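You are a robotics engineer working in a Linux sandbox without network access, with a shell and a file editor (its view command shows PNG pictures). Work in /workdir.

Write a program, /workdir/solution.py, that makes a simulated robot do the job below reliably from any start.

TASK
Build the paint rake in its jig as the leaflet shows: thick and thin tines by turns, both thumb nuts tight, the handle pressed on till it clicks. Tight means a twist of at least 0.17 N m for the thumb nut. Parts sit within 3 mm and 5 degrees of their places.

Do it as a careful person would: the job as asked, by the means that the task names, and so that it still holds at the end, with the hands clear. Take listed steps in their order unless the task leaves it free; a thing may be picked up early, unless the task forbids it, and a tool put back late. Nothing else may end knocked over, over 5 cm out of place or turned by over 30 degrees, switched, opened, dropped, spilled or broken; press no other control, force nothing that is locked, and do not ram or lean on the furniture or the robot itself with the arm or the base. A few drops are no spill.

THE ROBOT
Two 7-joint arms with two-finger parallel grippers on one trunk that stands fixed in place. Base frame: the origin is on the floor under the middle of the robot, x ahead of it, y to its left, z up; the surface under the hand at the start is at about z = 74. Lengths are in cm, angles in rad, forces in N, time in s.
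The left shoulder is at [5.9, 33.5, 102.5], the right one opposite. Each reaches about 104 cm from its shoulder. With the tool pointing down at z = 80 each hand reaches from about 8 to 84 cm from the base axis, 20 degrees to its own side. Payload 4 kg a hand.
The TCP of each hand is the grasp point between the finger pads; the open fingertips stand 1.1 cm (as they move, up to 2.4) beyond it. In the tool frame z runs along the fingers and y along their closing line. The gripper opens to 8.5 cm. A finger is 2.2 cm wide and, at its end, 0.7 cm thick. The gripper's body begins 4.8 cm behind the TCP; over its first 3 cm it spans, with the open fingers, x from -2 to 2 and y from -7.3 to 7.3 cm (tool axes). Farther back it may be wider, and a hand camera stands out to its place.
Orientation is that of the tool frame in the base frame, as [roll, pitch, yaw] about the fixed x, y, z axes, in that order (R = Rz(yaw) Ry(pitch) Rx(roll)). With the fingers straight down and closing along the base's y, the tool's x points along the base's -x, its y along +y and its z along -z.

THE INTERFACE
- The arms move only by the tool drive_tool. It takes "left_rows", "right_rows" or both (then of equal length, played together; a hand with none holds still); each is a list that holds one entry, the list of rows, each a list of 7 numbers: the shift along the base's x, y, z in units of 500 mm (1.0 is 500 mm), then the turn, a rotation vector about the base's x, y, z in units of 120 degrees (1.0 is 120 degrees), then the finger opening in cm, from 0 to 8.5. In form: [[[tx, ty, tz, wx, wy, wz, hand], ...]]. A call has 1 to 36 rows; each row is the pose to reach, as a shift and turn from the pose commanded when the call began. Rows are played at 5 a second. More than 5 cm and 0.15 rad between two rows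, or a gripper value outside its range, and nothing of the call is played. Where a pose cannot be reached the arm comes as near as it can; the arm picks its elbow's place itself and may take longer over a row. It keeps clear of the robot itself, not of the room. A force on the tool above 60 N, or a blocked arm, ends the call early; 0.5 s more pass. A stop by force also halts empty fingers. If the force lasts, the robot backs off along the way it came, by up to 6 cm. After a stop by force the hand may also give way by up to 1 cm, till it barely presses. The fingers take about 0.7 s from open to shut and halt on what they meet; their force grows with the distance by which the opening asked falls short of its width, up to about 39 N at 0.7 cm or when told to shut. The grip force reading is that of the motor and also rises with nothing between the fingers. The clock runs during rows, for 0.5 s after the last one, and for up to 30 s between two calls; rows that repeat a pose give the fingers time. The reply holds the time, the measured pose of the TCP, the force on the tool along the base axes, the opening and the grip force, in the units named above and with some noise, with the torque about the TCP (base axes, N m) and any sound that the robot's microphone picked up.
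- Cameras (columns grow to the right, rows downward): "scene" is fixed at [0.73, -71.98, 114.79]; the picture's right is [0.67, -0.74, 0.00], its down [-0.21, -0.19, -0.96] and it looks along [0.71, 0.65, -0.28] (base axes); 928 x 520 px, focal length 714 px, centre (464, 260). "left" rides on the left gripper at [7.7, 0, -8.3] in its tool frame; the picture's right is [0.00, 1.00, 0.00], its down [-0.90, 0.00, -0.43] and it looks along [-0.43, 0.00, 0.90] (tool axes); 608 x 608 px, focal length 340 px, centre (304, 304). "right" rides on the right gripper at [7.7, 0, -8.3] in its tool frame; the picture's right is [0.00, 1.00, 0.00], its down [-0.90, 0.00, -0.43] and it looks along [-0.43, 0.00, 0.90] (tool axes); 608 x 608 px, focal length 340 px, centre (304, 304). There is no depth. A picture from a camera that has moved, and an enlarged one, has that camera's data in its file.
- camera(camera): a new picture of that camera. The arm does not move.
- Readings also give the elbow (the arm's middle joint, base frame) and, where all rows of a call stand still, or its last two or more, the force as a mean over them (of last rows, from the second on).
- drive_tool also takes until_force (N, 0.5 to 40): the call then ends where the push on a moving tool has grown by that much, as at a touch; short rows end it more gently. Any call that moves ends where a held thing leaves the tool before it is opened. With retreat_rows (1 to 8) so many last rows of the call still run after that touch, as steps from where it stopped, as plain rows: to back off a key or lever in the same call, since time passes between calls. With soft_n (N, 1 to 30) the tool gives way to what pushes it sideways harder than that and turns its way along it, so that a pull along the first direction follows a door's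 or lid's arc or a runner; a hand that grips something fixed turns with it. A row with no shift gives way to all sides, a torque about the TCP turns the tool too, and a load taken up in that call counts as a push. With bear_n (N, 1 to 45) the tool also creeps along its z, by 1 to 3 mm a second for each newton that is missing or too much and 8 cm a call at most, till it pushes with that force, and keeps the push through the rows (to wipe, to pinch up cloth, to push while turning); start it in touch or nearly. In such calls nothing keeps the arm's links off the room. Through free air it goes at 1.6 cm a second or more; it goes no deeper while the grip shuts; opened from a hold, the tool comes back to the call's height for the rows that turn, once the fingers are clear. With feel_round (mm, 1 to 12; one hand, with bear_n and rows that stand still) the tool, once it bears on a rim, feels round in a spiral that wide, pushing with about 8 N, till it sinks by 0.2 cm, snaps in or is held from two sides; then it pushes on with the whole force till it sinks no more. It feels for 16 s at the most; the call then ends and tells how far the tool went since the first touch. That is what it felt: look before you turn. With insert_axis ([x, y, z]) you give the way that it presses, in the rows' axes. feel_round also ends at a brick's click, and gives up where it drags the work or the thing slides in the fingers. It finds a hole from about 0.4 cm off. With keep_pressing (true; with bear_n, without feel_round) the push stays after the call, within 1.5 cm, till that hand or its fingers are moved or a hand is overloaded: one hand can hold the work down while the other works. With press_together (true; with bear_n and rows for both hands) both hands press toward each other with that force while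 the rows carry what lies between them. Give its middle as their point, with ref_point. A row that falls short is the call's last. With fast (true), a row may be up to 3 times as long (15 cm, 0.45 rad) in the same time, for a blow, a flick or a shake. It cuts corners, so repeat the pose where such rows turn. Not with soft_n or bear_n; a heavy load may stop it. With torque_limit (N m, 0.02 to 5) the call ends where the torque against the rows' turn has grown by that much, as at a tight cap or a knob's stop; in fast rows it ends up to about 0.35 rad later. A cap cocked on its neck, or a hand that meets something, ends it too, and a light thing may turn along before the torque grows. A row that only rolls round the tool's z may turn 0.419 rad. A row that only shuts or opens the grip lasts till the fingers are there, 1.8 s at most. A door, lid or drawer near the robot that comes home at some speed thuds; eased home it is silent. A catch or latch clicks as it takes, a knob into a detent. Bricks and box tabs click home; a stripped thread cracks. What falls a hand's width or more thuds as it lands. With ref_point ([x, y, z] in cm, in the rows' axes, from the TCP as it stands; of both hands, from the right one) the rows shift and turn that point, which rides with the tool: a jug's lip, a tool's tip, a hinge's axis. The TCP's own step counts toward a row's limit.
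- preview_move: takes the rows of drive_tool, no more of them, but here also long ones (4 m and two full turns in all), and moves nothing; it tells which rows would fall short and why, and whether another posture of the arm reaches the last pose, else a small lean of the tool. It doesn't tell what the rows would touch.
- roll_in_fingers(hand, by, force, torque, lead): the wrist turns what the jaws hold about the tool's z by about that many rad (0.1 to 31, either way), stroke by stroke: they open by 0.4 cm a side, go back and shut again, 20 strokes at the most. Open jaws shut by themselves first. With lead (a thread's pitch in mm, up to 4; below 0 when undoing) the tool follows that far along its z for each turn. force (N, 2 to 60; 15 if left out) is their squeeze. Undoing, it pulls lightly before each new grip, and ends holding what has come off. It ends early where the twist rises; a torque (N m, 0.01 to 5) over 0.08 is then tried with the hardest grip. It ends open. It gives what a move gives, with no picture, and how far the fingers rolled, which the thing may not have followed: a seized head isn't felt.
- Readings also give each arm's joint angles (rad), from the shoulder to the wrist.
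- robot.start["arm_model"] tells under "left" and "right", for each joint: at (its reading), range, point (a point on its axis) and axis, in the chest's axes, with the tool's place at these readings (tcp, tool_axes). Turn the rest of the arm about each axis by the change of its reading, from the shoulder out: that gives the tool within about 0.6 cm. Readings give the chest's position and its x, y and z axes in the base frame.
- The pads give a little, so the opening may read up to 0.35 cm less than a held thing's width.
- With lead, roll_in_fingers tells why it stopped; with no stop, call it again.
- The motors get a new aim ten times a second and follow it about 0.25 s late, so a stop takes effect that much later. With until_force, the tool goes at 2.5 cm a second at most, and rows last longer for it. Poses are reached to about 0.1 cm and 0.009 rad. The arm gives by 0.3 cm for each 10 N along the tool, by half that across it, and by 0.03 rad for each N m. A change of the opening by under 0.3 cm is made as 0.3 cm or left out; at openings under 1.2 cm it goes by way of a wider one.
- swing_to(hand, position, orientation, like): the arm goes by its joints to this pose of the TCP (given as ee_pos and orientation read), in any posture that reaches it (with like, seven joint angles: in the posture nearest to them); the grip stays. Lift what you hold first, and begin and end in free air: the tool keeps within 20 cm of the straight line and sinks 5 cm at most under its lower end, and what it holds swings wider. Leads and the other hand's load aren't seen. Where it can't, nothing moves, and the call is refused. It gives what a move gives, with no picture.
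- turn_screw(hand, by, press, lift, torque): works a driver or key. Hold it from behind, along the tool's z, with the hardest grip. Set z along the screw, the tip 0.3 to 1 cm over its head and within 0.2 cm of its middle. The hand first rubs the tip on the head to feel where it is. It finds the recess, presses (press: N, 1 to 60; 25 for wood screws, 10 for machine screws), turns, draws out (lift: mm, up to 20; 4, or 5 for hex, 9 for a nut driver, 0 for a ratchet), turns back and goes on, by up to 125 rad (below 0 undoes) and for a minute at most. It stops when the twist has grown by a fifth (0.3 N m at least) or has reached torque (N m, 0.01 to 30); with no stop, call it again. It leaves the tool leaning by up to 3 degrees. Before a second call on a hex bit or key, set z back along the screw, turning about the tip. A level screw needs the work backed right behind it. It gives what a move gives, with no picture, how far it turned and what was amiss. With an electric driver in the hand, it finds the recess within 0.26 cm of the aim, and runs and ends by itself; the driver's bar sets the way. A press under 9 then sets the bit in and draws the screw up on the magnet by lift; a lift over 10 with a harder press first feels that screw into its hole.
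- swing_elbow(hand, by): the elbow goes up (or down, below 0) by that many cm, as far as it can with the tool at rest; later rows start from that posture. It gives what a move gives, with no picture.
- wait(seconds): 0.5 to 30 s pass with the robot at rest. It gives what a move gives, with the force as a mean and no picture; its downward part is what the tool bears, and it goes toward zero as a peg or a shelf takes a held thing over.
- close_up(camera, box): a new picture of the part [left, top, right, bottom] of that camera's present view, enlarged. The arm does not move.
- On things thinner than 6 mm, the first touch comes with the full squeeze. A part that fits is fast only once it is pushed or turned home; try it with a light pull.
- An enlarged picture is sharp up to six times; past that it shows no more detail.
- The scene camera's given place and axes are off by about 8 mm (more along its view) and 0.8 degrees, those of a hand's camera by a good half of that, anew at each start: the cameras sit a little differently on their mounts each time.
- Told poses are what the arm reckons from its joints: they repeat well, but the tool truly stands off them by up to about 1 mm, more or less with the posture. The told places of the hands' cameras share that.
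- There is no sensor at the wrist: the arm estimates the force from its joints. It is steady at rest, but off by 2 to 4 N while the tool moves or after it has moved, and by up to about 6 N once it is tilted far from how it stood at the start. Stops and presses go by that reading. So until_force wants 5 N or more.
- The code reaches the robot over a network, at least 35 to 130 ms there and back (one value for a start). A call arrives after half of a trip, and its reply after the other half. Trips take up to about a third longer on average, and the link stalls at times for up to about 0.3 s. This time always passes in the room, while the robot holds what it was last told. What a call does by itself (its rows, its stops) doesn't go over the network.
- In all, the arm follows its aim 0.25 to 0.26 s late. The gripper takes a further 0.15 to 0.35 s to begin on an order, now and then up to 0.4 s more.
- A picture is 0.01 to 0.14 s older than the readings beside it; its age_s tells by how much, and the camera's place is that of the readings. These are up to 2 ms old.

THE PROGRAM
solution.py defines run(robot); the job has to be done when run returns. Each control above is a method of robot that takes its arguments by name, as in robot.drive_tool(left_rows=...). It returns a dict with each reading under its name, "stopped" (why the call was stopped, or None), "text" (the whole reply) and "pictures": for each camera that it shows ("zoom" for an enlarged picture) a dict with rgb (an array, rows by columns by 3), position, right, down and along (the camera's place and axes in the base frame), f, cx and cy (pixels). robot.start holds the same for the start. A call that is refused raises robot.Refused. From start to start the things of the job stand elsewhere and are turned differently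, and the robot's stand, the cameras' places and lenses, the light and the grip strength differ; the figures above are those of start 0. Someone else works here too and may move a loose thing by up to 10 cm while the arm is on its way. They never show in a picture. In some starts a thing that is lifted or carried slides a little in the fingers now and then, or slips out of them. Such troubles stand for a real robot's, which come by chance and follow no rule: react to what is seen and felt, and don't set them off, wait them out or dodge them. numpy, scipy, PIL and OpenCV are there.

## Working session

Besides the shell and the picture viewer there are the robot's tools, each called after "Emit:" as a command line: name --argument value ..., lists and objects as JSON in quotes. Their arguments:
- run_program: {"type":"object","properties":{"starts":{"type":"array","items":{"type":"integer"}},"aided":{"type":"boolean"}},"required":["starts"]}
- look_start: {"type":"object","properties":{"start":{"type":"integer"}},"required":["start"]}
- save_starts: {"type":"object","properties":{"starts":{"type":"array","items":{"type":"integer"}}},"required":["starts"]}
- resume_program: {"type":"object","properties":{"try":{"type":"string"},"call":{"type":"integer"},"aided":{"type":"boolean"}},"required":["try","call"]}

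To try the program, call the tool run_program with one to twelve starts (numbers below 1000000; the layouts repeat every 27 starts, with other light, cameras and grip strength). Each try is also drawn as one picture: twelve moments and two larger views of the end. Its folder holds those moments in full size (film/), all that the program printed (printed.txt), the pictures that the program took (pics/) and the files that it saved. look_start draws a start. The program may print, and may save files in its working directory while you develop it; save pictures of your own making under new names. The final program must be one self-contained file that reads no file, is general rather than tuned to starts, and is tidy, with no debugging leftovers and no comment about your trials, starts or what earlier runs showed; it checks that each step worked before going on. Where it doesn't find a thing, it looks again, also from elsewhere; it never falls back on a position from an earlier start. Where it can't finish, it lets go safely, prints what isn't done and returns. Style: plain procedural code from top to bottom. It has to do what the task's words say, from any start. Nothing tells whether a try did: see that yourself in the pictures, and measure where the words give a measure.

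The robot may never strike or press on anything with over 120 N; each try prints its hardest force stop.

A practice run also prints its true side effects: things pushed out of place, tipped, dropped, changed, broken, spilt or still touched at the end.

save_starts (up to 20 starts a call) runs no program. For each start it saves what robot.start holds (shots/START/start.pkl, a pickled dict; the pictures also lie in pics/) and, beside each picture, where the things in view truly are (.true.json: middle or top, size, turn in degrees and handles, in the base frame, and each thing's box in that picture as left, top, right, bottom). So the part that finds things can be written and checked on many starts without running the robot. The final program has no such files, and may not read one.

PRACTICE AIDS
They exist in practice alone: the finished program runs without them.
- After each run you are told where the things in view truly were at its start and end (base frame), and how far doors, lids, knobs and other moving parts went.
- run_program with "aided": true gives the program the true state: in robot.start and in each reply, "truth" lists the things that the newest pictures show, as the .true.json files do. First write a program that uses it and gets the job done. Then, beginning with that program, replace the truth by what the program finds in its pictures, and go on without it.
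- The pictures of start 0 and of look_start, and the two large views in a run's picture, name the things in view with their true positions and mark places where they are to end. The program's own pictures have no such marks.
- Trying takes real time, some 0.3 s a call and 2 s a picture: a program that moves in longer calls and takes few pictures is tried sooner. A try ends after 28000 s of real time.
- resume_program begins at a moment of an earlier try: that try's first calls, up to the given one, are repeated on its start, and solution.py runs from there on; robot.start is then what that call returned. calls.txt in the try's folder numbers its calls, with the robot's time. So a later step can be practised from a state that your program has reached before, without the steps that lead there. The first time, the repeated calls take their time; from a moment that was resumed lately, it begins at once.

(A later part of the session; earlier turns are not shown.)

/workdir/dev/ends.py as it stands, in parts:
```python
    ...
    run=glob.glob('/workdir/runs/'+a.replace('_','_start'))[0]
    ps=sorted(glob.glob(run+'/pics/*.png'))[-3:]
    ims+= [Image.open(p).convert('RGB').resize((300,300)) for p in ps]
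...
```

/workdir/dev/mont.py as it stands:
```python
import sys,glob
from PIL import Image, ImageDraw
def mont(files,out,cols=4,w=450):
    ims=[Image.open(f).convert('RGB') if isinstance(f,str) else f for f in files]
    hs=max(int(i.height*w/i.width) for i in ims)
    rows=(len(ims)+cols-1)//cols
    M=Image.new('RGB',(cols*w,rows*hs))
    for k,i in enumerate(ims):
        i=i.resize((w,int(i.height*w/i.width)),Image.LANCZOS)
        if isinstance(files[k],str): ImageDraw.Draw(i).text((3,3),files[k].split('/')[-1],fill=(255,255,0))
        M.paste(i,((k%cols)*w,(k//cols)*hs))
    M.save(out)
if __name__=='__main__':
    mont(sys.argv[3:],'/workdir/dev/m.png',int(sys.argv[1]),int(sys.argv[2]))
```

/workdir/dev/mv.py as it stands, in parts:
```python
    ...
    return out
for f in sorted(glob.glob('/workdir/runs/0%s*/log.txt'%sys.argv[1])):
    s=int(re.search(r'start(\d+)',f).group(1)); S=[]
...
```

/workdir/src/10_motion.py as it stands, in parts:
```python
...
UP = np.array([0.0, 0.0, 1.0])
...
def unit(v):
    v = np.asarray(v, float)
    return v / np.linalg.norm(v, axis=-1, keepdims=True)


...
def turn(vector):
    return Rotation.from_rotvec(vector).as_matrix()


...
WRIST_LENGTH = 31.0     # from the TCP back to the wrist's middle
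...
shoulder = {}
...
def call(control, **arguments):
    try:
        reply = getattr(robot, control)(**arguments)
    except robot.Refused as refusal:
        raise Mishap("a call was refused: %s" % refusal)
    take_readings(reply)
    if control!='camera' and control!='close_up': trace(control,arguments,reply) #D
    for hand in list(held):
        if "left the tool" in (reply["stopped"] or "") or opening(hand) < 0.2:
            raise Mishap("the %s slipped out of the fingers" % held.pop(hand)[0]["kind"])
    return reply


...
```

```bash
cd /workdir; echo == 54; grep -v 'stock \(leaf\|board\|nut\|handle\|clamp\|rack\|thin\)' runs/034_start54/log.txt | awk '/MISHAP t412/,/MISHAP t596/' | grep -v '  call\|hold\|settled' | cut -c1-150 | tail -22; echo == 59;  grep -v 'stock \(leaf\|board\|nut\|handle\|clamp\|rack\|thin\)' runs/034_start59/log.txt | awk '/MISHAP t609/,/MISHAP t778/' | cut -c1-200; awk '$2>670 && $2<780' runs/034_start59/elbow.txt | cut -c1-150 | uniq -f2 | head -60
```

```text
== 54
  stock thick [58.84  6.65 81.25] [ 0.01 -0.01  1.  ] yaw173 s0.85
  stock thick [54.03  7.08 81.1 ] [-0.  0.  1.] yaw173 s0.79
  stock thick [57.61 34.61 78.94] [-0.   -0.01  1.  ] yaw-7 s0.84
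  stock thick [50.66  8.4  75.77] [-0.27 -0.96  0.08] yaw15 s0.74
t488 look thick p [57.51 34.63 78.93] d [-0.1   0.03 -0.01] rot [-0.31  0.05 -0.05] s0.80 n49 #30
t489 look thick p [57.52 34.63 79.  ] d [ 0.02 -0.    0.08] rot [ 0.24  0.47 -0.03] s0.83 n99 #31
  grasp left thick colour [np.float32(0.93), np.float32(0.0)] cost 0.2 z [-0. -0. -1.] tips [-0.02  0.    0.12] gap 2.8
t500 look spine p [51.64  7.45 79.8 ] d [ 0.03 -0.03  0.02] rot [ 0.01 -0.02  0.17] s0.86 n82 #33
t503 look spine p [51.64  7.45 79.8 ] d [ 0.01 -0.    0.  ] rot [-0.01 -0.09 -0.05] s0.87 n123 #35
short -0.08 [-0.01  0.04  0.08] [ 0.2 -2.   1.6]
t512 look thick p [49.32  7.7  81.17] d [ 0.06 -0.04 -0.03] rot [ 0.62 -0.21  0.  ] s0.85 n95 #36
===== put in a thick tine ('thick', 7.2)
t517 look thick p [50.66  8.45 75.75] d [-0.    0.05 -0.01] rot [-0.12 -0.   -0.15] s0.79 n34 #37
MISHAP t517 the thick is not where it was
  stock jig [51.59  7.43 73.98] [0.   0.01 1.  ] yaw173 s0.84
  stock spine [51.65  7.45 79.8 ] [0.   0.01 1.  ] yaw173 s0.87
  stock thick [58.86  6.64 81.24] [ 0.01 -0.01  1.  ] yaw173 s0.85
  stock thick [54.05  7.07 81.1 ] [-0.    0.01  1.  ] yaw173 s0.79
  stock thick [49.33  7.7  81.17] [-0.   -0.01  1.  ] yaw173 s0.85
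  stock thick [50.68  8.41 75.78] [-0.27 -0.96  0.09] yaw144 s0.73
t596 look thick p [50.67  8.46 75.78] d [-0.01  0.05 -0.01] rot [-0.03  0.01 -0.58] s0.76 n27 #38
MISHAP t596 the thick is not where it was
== 59
MISHAP t609 the thick slipped out of the fingers
  stock jig [50.99  6.54 74.07] [0. 0. 1.] yaw178 s0.84
  stock spine [51.1   6.58 79.87] [-0.01  0.    1.  ] yaw178 s0.88
  stock thick [58.17  6.35 81.32] [-0.01 -0.    1.  ] yaw178 s0.84
  stock thick [53.5   6.53 81.3 ] [0.   0.01 1.  ] yaw178 s0.84
  stock thick [48.72  6.66 81.12] [-0.01  0.01  1.  ] yaw178 s0.84
  stock thick [51.56  8.35 75.9 ] [0.46 0.88 0.09] yaw-127 s0.77
t692 look thick p [51.59  8.33 75.87] d [ 0.03 -0.02 -0.03] rot [-0.64  0.19 -0.02] s0.80 n74 #54
t695 look thick p [51.62  8.37 75.95] d [0.03 0.03 0.08] rot [-0.18  0.07 -0.07] s0.85 n141 #55
  grasp left thick colour [np.float32(0.88), np.float32(0.04)] cost 7.7 z [-0.36 -0.66 -0.66] tips [ 0.22  0.   -0.15] gap 2.1
  call drive_tool {'until_force': 10} t 700.8 left [52.36  9.8  77.8 ] F [ 2.7  0.2 -0.5] op 2.11  []
t707 hold thick p [53.15 10.98 83.89] d [0.01 0.01 0.01] rot [ 0.08 -1.08 -0.04] s0.79 n71 #56
  call swing_elbow {'hand': 'left', 'by': 6.155716005699464} t 709.7 left [53.88 12.38 87.78] F [ 2.8 -0.3 -0.1] op 1.2  []
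  call drive_tool {'until_force': 6} t 720.7 left [34.43 -4.07 76.76] F [ 0.  -3.3  2.7] op 1.2  []
t725 look thick p [36.08 -4.03 74.66] d [0.1  0.01 0.  ] rot [ 0.06  3.29 -0.53] s0.84 n106 #57
t726 look thick p [36.09 -4.02 74.67] d [0.   0.   0.01] rot [ 0.13  1.4  -0.07] s0.88 n213 #58
  grasp left thick colour [np.float32(0.83), np.float32(0.0)] cost 3.4 z [-0. -0. -1.] tips [-0.33 -0.02 -1.53] gap 2.3
  call drive_tool {'until_force': 10} t 730.4 left [37.52 -4.03 76.64] F [ 0.  -0.5  1.3] op 2.21  []
t735 hold thick p [36.06 -4.   79.7 ] d [-0.03 -0.01 -0.01] rot [ 0.03 -0.13 -0.35] s0.81 n48 #59
  call drive_tool {} t 740.6 left [ 41.02  31.02 101.67] F [ 1.   0.1 -0.7] op 0.67 stopped in row 11 (left hand): the arm was blocked (forearm  ['left hand out of reach, approached as far as the arm 
  call swing_elbow {'hand': 'left', 'by': 23.0185624155182} t 741.7 left [ 41.01  30.97 101.68] F [ 1.2  0.7 -0.4] op 0.67  ['left hand out of reach, approached as far as the arm can: row 1', 'the lef
  call drive_tool {} t 746.3 left [46.51  8.04 92.57] F [ 1.4 -1.4  0. ] op 0.67  ['the left forearm leant on something, up to 14 N']
t748 hold thick p [48.04  0.03 89.93] d [0. 0. 0.] rot [ 0.01 -0.02 -0.08] s0.81 n48 #60
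t751 look thick p [48.03  0.09 89.93] d [-0.02  0.04 -0.03] rot [ 0.54 -0.24 -0.23] s0.82 n66 #61
t753 look thick p [48.04  0.04 89.98] d [ 0.02 -0.04  0.06] rot [-0.43  0.31  1.21] s0.83 n132 #62
  grasp right thick colour [np.float32(0.94), np.float32(0.0)] cost 2.5 z [ 0.15  0.68 -0.72] tips [0.   0.02 0.14] gap 2.8
  call drive_tool {'until_force': 10} t 756.3 right [47.74 -1.68 91.87] F [ 0.  -1.3 -0.7] op 2.76  []
  call drive_tool {} t 762.6 left [45.26  7.32 98.89] F [ 2.1 -0.6  0. ] op 2.21 stopped in row 2 (left hand): the arm was blocked (upper arm ['the left upper arm leant on something, up to 68 N', 'sto
  call drive_tool {} t 764.4 left [45.73  7.58 98.89] F [ 2.4 -0.3 -0.4] op 2.21 stopped in row 1 (left hand): the arm was blocked (upper arm ['the left upper arm leant on something, up to 41 N', 'sto
  call swing_to {'hand': 'left', 'position': [42, 40, 102], 'like': [-0.3, 0.3, -0.1, 1.7, 0.0, 1.2, 1.8], 'orientation': [3.141592653589793, 0.0, -1.5707963267948966]} t 771.6 left [ 42.    40.09 102
t773 hold thick p [48.12  0.08 90.04] d [0.09 0.02 0.03] rot [-0.23  0.33  0.  ] s0.82 n79 #63
t778 look spine p [51.07  6.29 79.87] d [-0.03 -0.29 -0.  ] rot [ 0.01 -0.01  1.3 ] s0.26 n62 #64
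MISHAP t778 the spine is not where it was
drive 692 left [55. 14. 82.] z [-0.4 -0.7 -0.7] elbow [ 42.  50. 116.] sw 49 tw -2.24 [-0.4  1.3 -0.9  1.2  0.1  1.3  1.8]
drive 695 left [54. 12. 80.] z [-0.4 -0.7 -0.7] elbow [ 43.  49. 115.] sw 50 tw -2.21 [-0.4  1.3 -0.9  1.3  0.1  1.2  1.9]
drive 698 left [54. 12. 80.] z [-0.4 -0.7 -0.7] elbow [ 43.  49. 115.] sw 49 tw -2.19 [-0.4  1.3 -0.9  1.3  0.1  1.1  1.8]
drive 699 left [53. 11. 79.] z [-0.4 -0.7 -0.7] elbow [ 43.  49. 115.] sw 50 tw -2.19 [-0.4  1.3 -0.9  1.3  0.1  1.1  1.9]
drive 701 left [52. 10. 78.] z [-0.4 -0.7 -0.7] elbow [ 43.  48. 114.] sw 50 tw -2.16 [-0.4  1.3 -0.9  1.3  0.1  1.1  1.8]
drive 702 left [52. 10. 78.] z [-0.4 -0.7 -0.7] elbow [ 43.  48. 114.] sw 50 tw -2.15 [-0.4  1.3 -0.9  1.3  0.1  1.1  1.8]
drive 704 left [52. 10. 78.] z [-0.4 -0.7 -0.7] elbow [ 44.  48. 114.] sw 50 tw -2.16 [-0.4  1.3 -0.9  1.3  0.1  1.1  1.8]
drive 706 left [54. 12. 81.] z [-0.4 -0.7 -0.7] elbow [ 43.  49. 115.] sw 50 tw -2.22 [-0.4  1.3 -0.9  1.3  0.1  1.2  1.8]
drive 707 left [54. 12. 86.] z [-0.4 -0.7 -0.7] elbow [ 41.  49. 119.] sw 49 tw -2.22 [-0.4  1.2 -0.9  1.3  0.   1.2  1.8]
drive 708 left [54. 12. 88.] z [-0.4 -0.7 -0.7] elbow [ 41.  49. 120.] sw 49 tw -2.21 [-0.4  1.2 -0.9  1.2  0.   1.3  1.8]
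swing 710 left [54. 12. 88.] z [-0.4 -0.7 -0.7] elbow [ 40.  41. 125.] sw 23 tw -2.21 [-0.2  1.  -0.5  1.3 -0.4  1.3  2.1]
drive 715 left [36. -3. 88.] z [ 0.6 -0.1 -0.8] elbow [ 10.  13. 139.] sw -5 tw 0.98 [ 1.4  0.5  0.2  2.2 -1.8 -0.6  0.9]
drive 716 left [35. -4. 88.] z [ 0.7  0.  -0.7] elbow [  7.   9. 137.] sw -5 tw 1.35 [ 1.5  0.6  0.2  2.1 -1.9 -0.7  0.7]
drive 717 left [34. -4. 81.] z [ 0.7  0.  -0.7] elbow [  6.   3. 132.] sw -9 tw 1.34 [ 1.6  0.8  0.3  2.1 -1.8 -0.6  0.4]
drive 721 left [34. -4. 77.] z [ 0.7  0.  -0.7] elbow [  6.  -0. 129.] sw -11 tw 1.34 [ 1.6  0.9  0.3  2.1 -1.6 -0.6  0.3]
drive 722 left [34. -4. 77.] z [ 0.7  0.  -0.7] elbow [  6.  -0. 128.] sw -11 tw 1.35 [ 1.6  0.9  0.3  2.1 -1.6 -0.6  0.3]
drive 723 left [32. -4. 79.] z [ 0.7  0.  -0.7] elbow [  5.   2. 131.] sw -7 tw 1.45 [ 1.6  0.8  0.2  2.1 -1.8 -0.7  0.4]
drive 725 left [38. -4. 84.] z [-0.  0. -1.] elbow [ 33.  21. 133.] sw 29 tw 0.88 [ 0.4  0.8 -0.7  1.6 -2.5 -0.9  1.8]
drive 726 left [37. -4. 80.] z [-0. -0. -1.] elbow [ 34.  20. 131.] sw 29 tw 0.87 [ 0.5  0.8 -0.7  1.7 -2.5 -0.9  1.7]
drive 727 left [38. -4. 80.] z [ 0. -0. -1.] elbow [ 34.  20. 131.] sw 29 tw 0.87 [ 0.5  0.8 -0.7  1.7 -2.5 -0.9  1.7]
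drive 728 left [38. -4. 79.] z [-0.  0. -1.] elbow [ 35.  20. 130.] sw 29 tw 0.87 [ 0.5  0.9 -0.7  1.7 -2.5 -0.8  1.7]
drive 729 left [38. -4. 78.] z [ 0. -0. -1.] elbow [ 35.  20. 130.] sw 29 tw 0.87 [ 0.5  0.9 -0.7  1.7 -2.5 -0.8  1.7]
drive 730 left [38. -4. 77.] z [-0.  0. -1.] elbow [ 35.  18. 129.] sw 28 tw 0.87 [ 0.5  0.9 -0.6  1.7 -2.5 -0.8  1.7]
drive 731 left [38. -4. 77.] z [-0. -0. -1.] elbow [ 35.  19. 129.] sw 28 tw 0.87 [ 0.5  0.9 -0.6  1.7 -2.5 -0.8  1.7]
drive 732 left [38. -4. 77.] z [-0.  0. -1.] elbow [ 35.  18. 129.] sw 28 tw 0.87 [ 0.5  0.9 -0.6  1.7 -2.5 -0.8  1.7]
drive 733 left [38. -4. 77.] z [ 0.  0. -1.] elbow [ 35.  18. 129.] sw 28 tw 0.88 [ 0.5  0.9 -0.6  1.7 -2.4 -0.8  1.7]
drive 735 left [38. -4. 82.] z [ 0.  0. -1.] elbow [ 34.  20. 132.] sw 29 tw 0.88 [ 0.5  0.8 -0.7  1.7 -2.5 -0.9  1.7]
drive 736 left [38. -4. 87.] z [ 0.  0. -1.] elbow [ 32.  22. 134.] sw 29 tw 0.88 [ 0.4  0.7 -0.7  1.6 -2.6 -1.   1.8]
drive 738 left [38. -4. 99.] z [ 0.  0. -1.] elbow [ 28.  25. 138.] sw 29 tw 0.88 [ 0.4  0.6 -0.8  1.4 -2.7 -1.3  1.9]
drive 741 left [ 41.  31. 102.] z [ 0. -0. -1.] elbow [ 34.  59. 120.] sw 98 tw -1.18 [-0.7  1.2 -2.1  1.8 -2.1 -2.   3.1]
swing 742 left [ 41.  31. 102.] z [ 0. -0. -1.] elbow [ 34.  59. 120.] sw 98 tw -1.19 [-0.7  1.2 -2.1  1.8 -2.1 -2.   3.1]
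drive 746 left [47.  8. 93.] z [ 0.1 -0.6 -0.8] elbow [ 35.  56. 123.] sw 71 tw 1.25 [-0.6  1.1 -1.6  2.  -2.  -0.8  0.9]
drive 748 left [48.  2. 90.] z [ 0.1 -0.7 -0.7] elbow [ 37.  52. 124.] sw 62 tw 1.90 [-0.5  1.1 -1.4  2.  -2.  -0.4  0.3]
drive 751 right [47. -6. 97.] z [ 0.1  0.7 -0.7] elbow [ 21. -34. 142.] sw 5 tw 0.52 [ 0.   0.4 -0.2  2.  -1.   0.7  1.4]
drive 753 right [47. -4. 94.] z [ 0.1  0.7 -0.7] elbow [ 24. -33. 140.] sw 7 tw 0.44 [ 0.   0.5 -0.2  2.  -1.1  0.6  1.5]
drive 754 right [47. -4. 94.] z [ 0.1  0.7 -0.7] elbow [ 25. -33. 140.] sw 7 tw 0.46 [ 0.   0.5 -0.2  2.  -1.1  0.7  1.5]
drive 754 right [47. -3. 93.] z [ 0.1  0.7 -0.7] elbow [ 25. -33. 140.] sw 7 tw 0.44 [ 0.   0.5 -0.2  2.  -1.1  0.6  1.5]
drive 756 right [48. -2. 92.] z [ 0.1  0.7 -0.7] elbow [ 27. -32. 139.] sw 8 tw 0.41 [ 0.1  0.5 -0.2  2.  -1.2  0.6  1.6]
drive 758 right [48. -2. 92.] z [ 0.1  0.7 -0.7] elbow [ 27. -32. 139.] sw 8 tw 0.40 [ 0.1  0.5 -0.2  2.  -1.2  0.6  1.6]
drive 759 left [48.  2. 90.] z [ 0.1 -0.7 -0.7] elbow [ 37.  52. 124.] sw 62 tw 1.90 [-0.5  1.1 -1.4  2.  -2.  -0.4  0.3]
drive 761 left [47.  7. 95.] z [ 0.1 -0.7 -0.7] elbow [ 33.  57. 124.] sw 69 tw 1.77 [-0.7  1.1 -1.6  2.  -2.2 -0.6  0.5]
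drive 763 left [45.  7. 99.] z [ 0.1 -0.7 -0.7] elbow [ 32.  58. 124.] sw 73 tw 1.71 [-0.7  1.  -1.7  2.  -2.2 -0.7  0.5]
drive 764 left [46.  8. 99.] z [ 0.1 -0.7 -0.7] elbow [ 32.  58. 124.] sw 73 tw 1.69 [-0.7  1.1 -1.7  2.  -2.2 -0.7  0.5]
swing 772 left [ 42.  40. 102.] z [-0.  0. -1.] elbow [ 13.  36. 144.] sw 2 tw -1.75 [-0.3  0.2 -0.1  1.8  0.   1.2  1.7]
drive 773 left [ 42.  40. 102.] z [ 0. -0. -1.] elbow [ 13.  36. 144.] sw 2 tw -1.76 [-0.3  0.2 -0.1  1.8  0.   1.2  1.7]
drive 774 right [48. -2. 92.] z [ 0.1  0.7 -0.7] elbow [ 27. -32. 139.] sw 8 tw 0.40 [ 0.1  0.5 -0.2  2.  -1.2  0.6  1.6]
drive 777 right [37.  7. 92.] z [ 0.  0. -1.] elbow [ 12.  -8. 136.] sw -26 tw -0.96 [ 1.4  0.7  0.7  1.5 -0.5  1.2 -0.6]
drive 778 right [37.  7. 91.] z [-0. -0. -1.] elbow [ 12.  -8. 135.] sw -26 tw -0.96 [ 1.4  0.7  0.7  1.5 -0.5  1.2 -0.6]
```

```bash
cd /workdir; cat > dev/pics.py <<'EOF'
# pics.py RUN_START t0 t1 : montage of the program's pictures between two robot times
import sys,glob,re
sys.path.insert(0,'/workdir/dev')
from mont import mont
from PIL import Image,ImageDraw
run=glob.glob('/workdir/runs/'+sys.argv[1].replace('_','_start'))[0]
T=[float(l.split()[1]) for l in open(run+'/calls.txt') if l.split()[-1] in('camera','close_up')]
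P=sorted(p for p in glob.glob(run+'/pics/*.png'))
P=P[len(P)-len(T):]
ims=[]
for t,p in zip(T,P):
    if float(sys.argv[2])<=t<=float(sys.argv[3]):
        im=Image.open(p).convert('RGB').resize((300,300)); ImageDraw.Draw(im).text((4,4),'%.0f %s'%(t,p.split('/')[-1]),fill=(255,255,0)); ims.append(im)
mont(ims,'/workdir/dev/m.png',min(6,len(ims)),260)
EOF
ls runs/034_start59/pics | wc -l; ls runs/034_start59/film; python3 dev/pics.py 034_59 685 785; grep 'leant' runs/0*/log.txt | sed 's/call.*t \([0-9.]*\) \(left\|right\).*\(the [a-z ]* leant[^N]*N\).*/\1 \3/' | cut -c1-140
```

```text
540
00_0s.png
01_35s.png
02_87s.png
03_142s.png
04_202s.png
05_287s.png
06_410s.png
07_570s.png
08_772s.png
09_952s.png
10_1130s.png
11_1271s.png
runs/024_start38/log.txt:  60.0 the left upper arm leant on something, up to 31 N
runs/024_start38/log.txt:  77.7 the left upper arm leant on something, up to 35 N
runs/024_start38/log.txt:  117.2 the left upper arm leant on something, up to 44 N
runs/024_start38/log.txt:  120.1 the left upper arm leant on something, up to 56 N
runs/024_start38/log.txt:  121.4 the left upper arm leant on something, up to 54 N
runs/024_start38/log.txt:  122.5 the left upper arm leant on something, up to 53 N
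runs/024_start38/log.txt:  123.2 the left upper arm leant on something, up to 53 N
runs/024_start38/log.txt:  124.7 the left upper arm leant on something, up to 53 N
runs/024_start38/log.txt:  126.5 the left upper arm leant on something, up to 53 N
runs/024_start38/log.txt:  127.9 the left upper arm leant on something, up to 53 N
runs/024_start38/log.txt:  128.6 the left upper arm leant on something, up to 53 N
runs/024_start38/log.txt:  129.6 the left upper arm leant on something, up to 53 N
runs/024_start38/log.txt:  133.1 the left upper arm leant on something, up to 52 N
runs/024_start38/log.txt:  134.4 the left upper arm leant on something, up to 54 N
runs/024_start38/log.txt:  136.0 the left upper arm leant on something, up to 59 N
runs/024_start38/log.txt:  136.9 the left upper arm leant on something, up to 53 N
runs/024_start38/log.txt:  138.0 the left upper arm leant on something, up to 53 N
runs/024_start38/log.txt:  138.8 the left upper arm leant on something, up to 53 N
runs/024_start38/log.txt:  139.6 the left upper arm leant on something, up to 52 N
runs/024_start38/log.txt:  140.3 the left upper arm leant on something, up to 52 N
runs/024_start38/log.txt:  141.1 the left upper arm leant on something, up to 53 N
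runs/024_start38/log.txt:  143.4 the left upper arm leant on something, up to 53 N
runs/024_start38/log.txt:  144.6 the left upper arm leant on something, up to 52 N
runs/024_start38/log.txt:  145.7 the left upper arm leant on something, up to 53 N
runs/024_start38/log.txt:  146.8 the left upper arm leant on something, up to 55 N
runs/024_start38/log.txt:  149.3 the left upper arm leant on something, up to 53 N
runs/024_start38/log.txt:  150.3 the left upper arm leant on something, up to 53 N
runs/024_start38/log.txt:  151.9 the left upper arm leant on something, up to 67 N
runs/024_start38/log.txt:  227.0 the left upper arm leant on something, up to 35 N
runs/024_start38/log.txt:  470.1 the left upper arm leant on something, up to 26 N
runs/025_start38/log.txt:  54.6 the left upper arm leant on something, up to 27 N
runs/025_start38/log.txt:  56.6 the left upper arm leant on something, up to 32 N
runs/025_start38/log.txt:  58.7 the left upper arm leant on something, up to 26 N
runs/025_start38/log.txt:  60.7 the left upper arm leant on something, up to 27 N
runs/025_start38/log.txt:  64.0 the left upper arm leant on something, up to 24 N
runs/025_start38/log.txt:  66.9 the left upper arm leant on something, up to 24 N
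runs/025_start38/log.txt:  69.2 the left upper arm leant on something, up to 25 N
runs/025_start38/log.txt:  72.8 the left upper arm leant on something, up to 24 N
runs/025_start38/log.txt:  75.6 the left upper arm leant on something, up to 26 N
runs/025_start38/log.txt:  79.4 the left upper arm leant on something, up to 24 N
runs/025_start38/log.txt:  81.3 the left upper arm leant on something, up to 31 N
runs/025_start38/log.txt:  83.3 the left upper arm leant on something, up to 21 N
runs/025_start38/log.txt:  108.1 the left upper arm leant on something, up to 26 N
runs/034_start59/log.txt:  740.6 the left forearm leant on something, up to 22 N
runs/034_start59/log.txt:  741.7 the left forearm leant on something, up to 10 N
runs/034_start59/log.txt:  746.3 the left forearm leant on something, up to 14 N
runs/034_start59/log.txt:  762.6 the left upper arm leant on something, up to 68 N
runs/034_start59/log.txt:  764.4 the left upper arm leant on something, up to 41 N
```

View /workdir/dev/m.png

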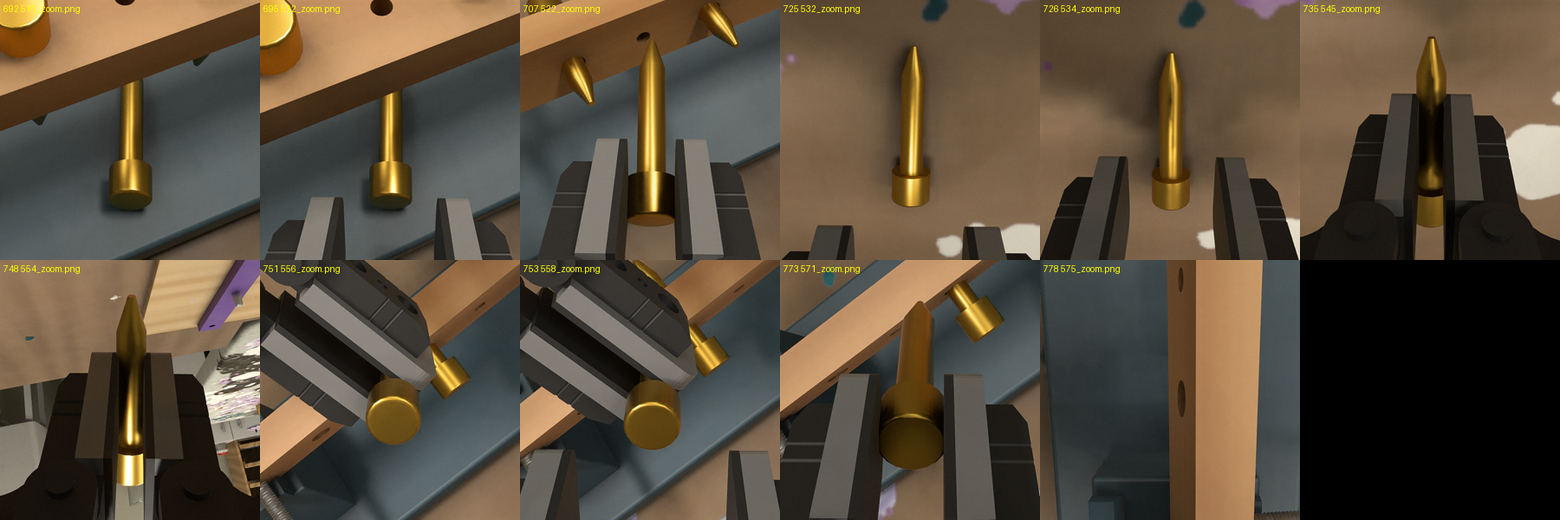

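```bash
cd /workdir; cat > dev/w1.py <<'EOF'
exec(open('/workdir/dev/lib.py').read())
import re
def bend(hand,p,z):
    arm=p-WRIST_LENGTH*z-shoulder[hand]; d=np.linalg.norm(arm)
    over=np.arccos(np.clip((d*d+31.4**2-42.1**2)/(2*d*31.4),-1,1))
    across=unit(np.cross(UP,arm))
    return z@turn(across*(over+np.pi/2))@arm/d
rows=[]
for f in sorted(glob.glob('/workdir/runs/03[124]*/elbow.txt')+glob.glob('/workdir/runs/02[789]*/elbow.txt')):
    for l in open(f):
        h=l.split()[2]; g=[np.array(x.split(),float) for x in re.findall(r'\[(.*?)\]',l)]
        p,z,e,j=g; z=unit(z)
        rows.append((bend(h,p,z),np.sin(j[5])*np.cos(j[4]),j[4],j[5],np.linalg.norm(e-shoulder[h]),np.linalg.norm(p-31*z-e),*p,*z))
R=np.array(rows); print(np.median(R[:,4:6],axis=0))
for lo,hi in zip(np.arange(-.8,1,.1),np.arange(-.7,1.1,.1)):
    m=(R[:,0]>=lo)&(R[:,0]<hi)
    if m.any(): print('%.1f'%lo,m.sum(),'actual',np.percentile(R[m,1],[0,10,50,90]).round(2),'|j5|',np.percentile(abs(R[m,2]),[50,90,100]).round(1),'ex',R[m][len(R[m])//2,6:].round(1))
EOF
python3 dev/w1.py; grep -B6 'MISHAP t1354' runs/034_start62/log.txt | cut -c1-170; awk '$2>=737 && $2<=741' runs/034_start59/calls.txt
```

```text
[42.23 31.42]
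-0.6 2 actual [-0.55 -0.53 -0.44 -0.35] |j5| [1.  1.2 1.2] ex [ 42.  -16.   83.    0.7  -0.   -0.7]
-0.4 6 actual [-0.39 -0.39 -0.3  -0.28] |j5| [0.1 0.8 1.3] ex [ 43.  -21.   86.    0.6   0.   -0.8]
-0.3 16 actual [-0.33 -0.33 -0.2  -0.13] |j5| [0.4 2.2 2.2] ex [40.   2.  86.   0.2 -0.7 -0.7]
-0.2 36 actual [-0.28 -0.21 -0.1  -0.01] |j5| [1.6 2.2 2.3] ex [43.  -8.  81.   0.6 -0.  -0.8]
-0.1 108 actual [-0.12 -0.08  0.05  0.1 ] |j5| [1.4 1.7 2. ] ex [ 43.  -16.   81.    0.4   0.   -0.9]
-0.0 136 actual [-0.02  0.04  0.1   0.19] |j5| [0.8 1.5 1.8] ex [44.  -6.  92.   0.2  0.7 -0.7]
0.1 180 actual [0.04 0.1  0.18 0.26] |j5| [1.1 1.4 2. ] ex [48.  -0.  92.   0.2  0.6 -0.8]
0.2 271 actual [0.1  0.17 0.27 0.35] |j5| [1.  1.3 1.9] ex [47.  -5.  92.   0.1  0.7 -0.7]
0.3 219 actual [0.2  0.29 0.37 0.43] |j5| [0.7 1.1 2.2] ex [48.  11.  81.   0.2 -0.1 -1. ]
0.4 234 actual [0.35 0.39 0.46 0.5 ] |j5| [0.3 0.9 2.2] ex [ 38.  -14.   85.    0.2   0.   -1. ]
0.5 671 actual [0.38 0.5  0.57 0.64] |j5| [0.2 0.5 0.9] ex [ 46.  -12.   80.    0.1   0.   -1. ]
0.6 729 actual [0.45 0.59 0.64 0.72] |j5| [0.3 0.7 2.5] ex [ 42. -13.  86.   0.   0.  -1.]
0.7 1528 actual [0.42 0.69 0.75 0.78] |j5| [0.2 0.5 2.6] ex [43. 13. 88.  0. -0. -1.]
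0.8 4442 actual [0.36 0.78 0.84 0.89] |j5| [0.2 0.5 2. ] ex [ 65. -38.  80.  -0.  -0.  -1.]
0.9 5989 actual [0.03 0.87 0.93 0.98] |j5| [0.1 0.4 2.8] ex [43. 10. 91.  0. -0. -1.]
  call drive_tool {'until_force': 8} t 1345.5 right [56.76 -4.28 83.82] F [-2.3 -0.3  4.3] op 1.19  []
short 0.06 [ 0.    0.   -0.06] [-2.3 -0.3  4.3]
t1349 look thin p [56.71 -4.34 81.14] d [-0.05 -0.03 -0.06] rot [0.38 0.46 0.01] s0.83 n92 #85
===== put in a thin tine ('thin', 4.8)
t1353 look thin p [ 93.18 -53.47  75.73] d [-0.07  0.39 -0.02] rot [0.15 1.11 3.36] s0.44 n90 #86
t1354 look thin p [ 93.15 -53.5   75.74] d [-0.03 -0.03  0.01] rot [-0.3   1.14  0.09] s0.41 n179 #87
MISHAP t1354 the thin is not where it was
499 737.7 s drive_tool
500 740.6 s drive_tool
```

```bash
cd /workdir; grep -n 'closer\|stock thin\|SABOT\|MISHAP' runs/034_start62/log.txt | cut -c1-170 | sed -n '12,60p'; grep -h closer runs/034_start5*/log.txt runs/034_start65/log.txt runs/028*/log.txt | cut -c1-150
```

```text
138:  stock thin [67.49 25.95 79.1 ] [-0.03 -0.02  1.  ] yaw1 s0.78
139:  stock thin [67.44 34.72 79.15] [-0.01 -0.02  1.  ] yaw3 s0.77
166:SABOTAGE thin [60.66 14.58 88.49]
168:MISHAP t500 the thin slipped out of the fingers
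169:  closer thin [ 91.85 -47.57  74.63] 5.3 4 [(array([ 92.4, -52.4,  73.6]), np.float64(0.54)), (array([ 90. , -52.2,  74.1]), np.float64(0.53)), (array([ 93.5, -49.2, 
183:  stock thin [67.48 25.95 79.14] [-0.03 -0.02  1.  ] yaw7 s0.78
184:  stock thin [67.46 34.73 79.12] [-0.02 -0.02  1.  ] yaw0 s0.77
185:  stock thin [ 92.4  -52.39  73.6 ] [ 0.31 -0.94  0.12] yaw119 s0.54
191:SABOTAGE thin [64.   15.62 88.49]
193:MISHAP t610 the thin slipped out of the fingers
194:  closer thin [62.03 11.35 74.43] 5.3 5 [(array([66.8, 13.4, 74.7]), np.float64(0.7)), (array([63.2, 12.3, 74.7]), np.float64(0.62)), (array([61.2,  8.4, 79.2]), np.f
196:  closer thin [ 71.58 -51.66  73.85] 5.3 5 []
197:  closer thin [93.11 12.67 75.72] 5.3 5 [(array([92.3, 12.7, 81.1]), np.float64(0.4))]
198:  closer thin [ 91.93 -50.98  76.05] 14.3 4 [(array([ 96.4, -50.7,  75.6]), np.float64(0.56)), (array([ 93. , -53.9,  76. ]), np.float64(0.55)), (array([ 82.4, -49.7,
212:  stock thin [67.45 34.73 79.14] [-0.01 -0.01  1.  ] yaw4 s0.71
213:  stock thin [66.77 13.36 74.69] [0.69 0.71 0.15] yaw-162 s0.70
214:  stock thin [ 96.4  -50.67  75.62] [ 0.9  -0.18  0.4 ] yaw159 s0.56
220:SABOTAGE thin [63.67 19.88 88.51]
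222:MISHAP t790 the thin slipped out of the fingers
223:  closer thin [65.8  12.25 74.45] 5.3 5 [(array([63. , 12.5, 74.6]), np.float64(0.66)), (array([66.7, 13.5, 74.7]), np.float64(0.55))]
224:  closer thin [65.82 27.16 77.82] 5.3 5 [(array([65.9, 27.6, 79.7]), 0.7), (array([65.9, 27.2, 79.1]), np.float64(0.59)), (array([65.8, 26.7, 79.8]), np.float64(0.47)
225:  closer thin [ 71.56 -53.32  74.67] 5.3 5 []
226:  closer thin [81.53 -8.5  75.7 ] 5.3 5 [(array([ 82.4, -13.1,  80.2]), np.float64(0.48))]
227:  closer thin [ 95.05 -50.4   76.05] 14.3 4 [(array([ 93.7, -49.7,  75.5]), np.float64(0.53)), (array([ 96.5, -53.1,  75. ]), np.float64(0.47))]
241:  stock thin [62.97 12.45 74.61] [0.56 0.82 0.11] yaw-61 s0.66
242:  stock thin [65.95 27.63 79.7 ] [-0.16 -0.98  0.13] yaw57 s0.70
243:  stock thin [ 93.72 -49.75  75.48] [-0.84  0.34  0.42] yaw-16 s0.53
249:SABOTAGE thin [47.9   2.36 85.4 ]
251:MISHAP t992 the thin slipped out of the fingers
252:  closer thin [65.77 12.25 74.45] 5.3 5 [(array([63.1, 12.3, 74.4]), np.float64(0.63)), (array([66.9, 13.3, 74.5]), np.float64(0.63)), (array([61. ,  8.3, 75.4]), np.
254:  closer thin [ 71.53 -51.24  74.03] 5.3 5 []
255:  closer thin [ 82.73 -16.62  74.82] 5.3 5 []
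256:  closer thin [81.29 -9.32 75.77] 5.3 5 [(array([ 82.3, -13.2,  80.1]), np.float64(0.44))]
257:  closer thin [ 94.98 -50.26  76.05] 14.3 4 [(array([ 93.3, -53.9,  75.8]), np.float64(0.55)), (array([ 94.5, -50.1,  75.6]), np.float64(0.54)), (array([ 94.4, -58.4,
258:  closer thin [48.2   0.96 76.05] 14.3 5 [(array([41.9, -0.2, 74.5]), np.float64(0.68)), (array([60.7, 10.1, 75.4]), np.float64(0.55)), (array([41.4,  0.7, 74.6]), np
272:  stock thin [63.07 12.3  74.38] [0.61 0.79 0.05] yaw-117 s0.63
273:  stock thin [ 93.26 -53.86  75.75] [-0.85 -0.21  0.49] yaw29 s0.55
274:  stock thin [41.93 -0.19 74.51] [ 0.19 -0.97  0.14] yaw109 s0.68
323:MISHAP t1354 the thin is not where it was
324:  closer thin [65.82 12.2  74.46] 5.3 5 [(array([66.9, 13.3, 74.6]), np.float64(0.64))]
334:  stock thin [56.7  -4.32 81.17] [ 0.01 -0.01  1.  ] yaw60 s0.83
335:  stock thin [54.38 -8.44 81.17] [ 0.   -0.01  1.  ] yaw60 s0.80
340:  stock thin [66.89 13.27 74.64] [0.72 0.67 0.17] yaw-97 s0.64
  closer thin [48.1   7.87 74.31] 5.3 5 [(array([47.5,  6.5, 74.7]), np.float64(0.68)), (array([47.8,  6.4, 74.6]), np.float64(0.63)), (array([47.5,  
  closer thin [48.12  7.86 74.3 ] 5.3 5 [(array([47.5,  6.5, 74.6]), np.float64(0.68)), (array([47.7,  6.4, 74.6]), np.float64(0.67)), (array([47.3,  
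  closer thin [ 66.29 -49.79  74.94] 5.3 5 []
  closer thin [56.22 21.82 75.97] 14.3 5 [(array([43.7, 33.9, 74.9]), np.float64(0.61)), (array([43.8, 33.2, 74.8]), np.float64(0.56))]
  closer thin [55.07 18.21 74.34] 5.3 5 [(array([54.5, 16.9, 74.6]), 0.7)]
  closer nut [76.73 -7.51 75.46] 4.2 5 [(array([76.7, -7.5, 74.9]), np.float64(0.86))]
  closer thick [61.1  15.57 74.5 ] 5.3 5 [(array([61.9, 16.8, 74.7]), np.float64(0.86))]
  closer nut [76.75 -7.46 75.48] 4.2 5 [(array([76.7, -7.6, 74.8]), np.float64(0.83))]
  closer thin [63.59 24.62 74.4 ] 5.3 5 [(array([64.6, 25.7, 74.8]), np.float64(0.66)), (array([64.8, 26.1, 74.4]), np.float64(0.48))]
  closer thin [56.05 22.73 74.28] 5.3 5 [(array([57.6, 22.9, 74.6]), np.float64(0.64)), (array([55.2, 17.9, 75.6]), np.float64(0.54)), (array([54.7, 1
  closer nut [ 73.94 -17.63  75.39] 4.2 5 [(array([ 73.9, -17.6,  74.9]), np.float64(0.83))]
  closer thin [48.78 23.97 74.49] 5.3 5 [(array([50.2, 24. , 74.6]), np.float64(0.65)), (array([50.3, 23.8, 74.4]), np.float64(0.48))]
  closer nut [ 61.72 -12.82  76.11] 4.2 5 [(array([ 61.1, -12.6,  76.1]), np.float64(0.85))]
  closer nut [ 77.   -28.35  75.49] 4.2 5 [(array([ 77. , -28.3,  74.9]), np.float64(0.85))]
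  closer thin [63.43 10.03 74.38] 5.3 5 [(array([64.2, 11.3, 74.5]), np.float64(0.58)), (array([64.2, 11.3, 74.5]), np.float64(0.58))]
  closer thin [41.22 -0.22 74.95] 5.3 5 [(array([45.8, -3.3, 82. ]), np.float64(0.46))]
  closer thin [ 76.19 -55.22  74.58] 5.3 5 []
  closer thin [62.15 11.05 76.01] 14.3 5 [(array([63.8, 11.4, 74.6]), np.float64(0.55)), (array([64.4, 11.1, 74.9]), np.float64(0.52))]
  closer thin [63.43 10.01 74.41] 5.3 5 [(array([64.1, 11.4, 74.6]), np.float64(0.65)), (array([64.3, 11.2, 74.5]), np.float64(0.59))]
  closer thin [52.7  11.46 75.01] 5.3 5 [(array([52.5,  9.8, 74.7]), np.float64(0.67))]
  closer thin [55.95 21.48 75.05] 5.3 5 [(array([55.6, 20. , 74.8]), np.float64(0.69)), (array([55.6, 20. , 74.8]), np.float64(0.68)), (array([55.8, 1
  closer thin [52.64 11.45 74.74] 5.3 5 [(array([52.6,  9.7, 74.5]), np.float64(0.69)), (array([48.2,  9.2, 78.9]), np.float64(0.43))]
  closer thin [40.75  1.62 74.44] 5.3 5 [(array([39.2,  1.6, 74.5]), np.float64(0.7)), (array([46.5,  3.3, 82.4]), np.float64(0.45)), (array([45.8,  3
```

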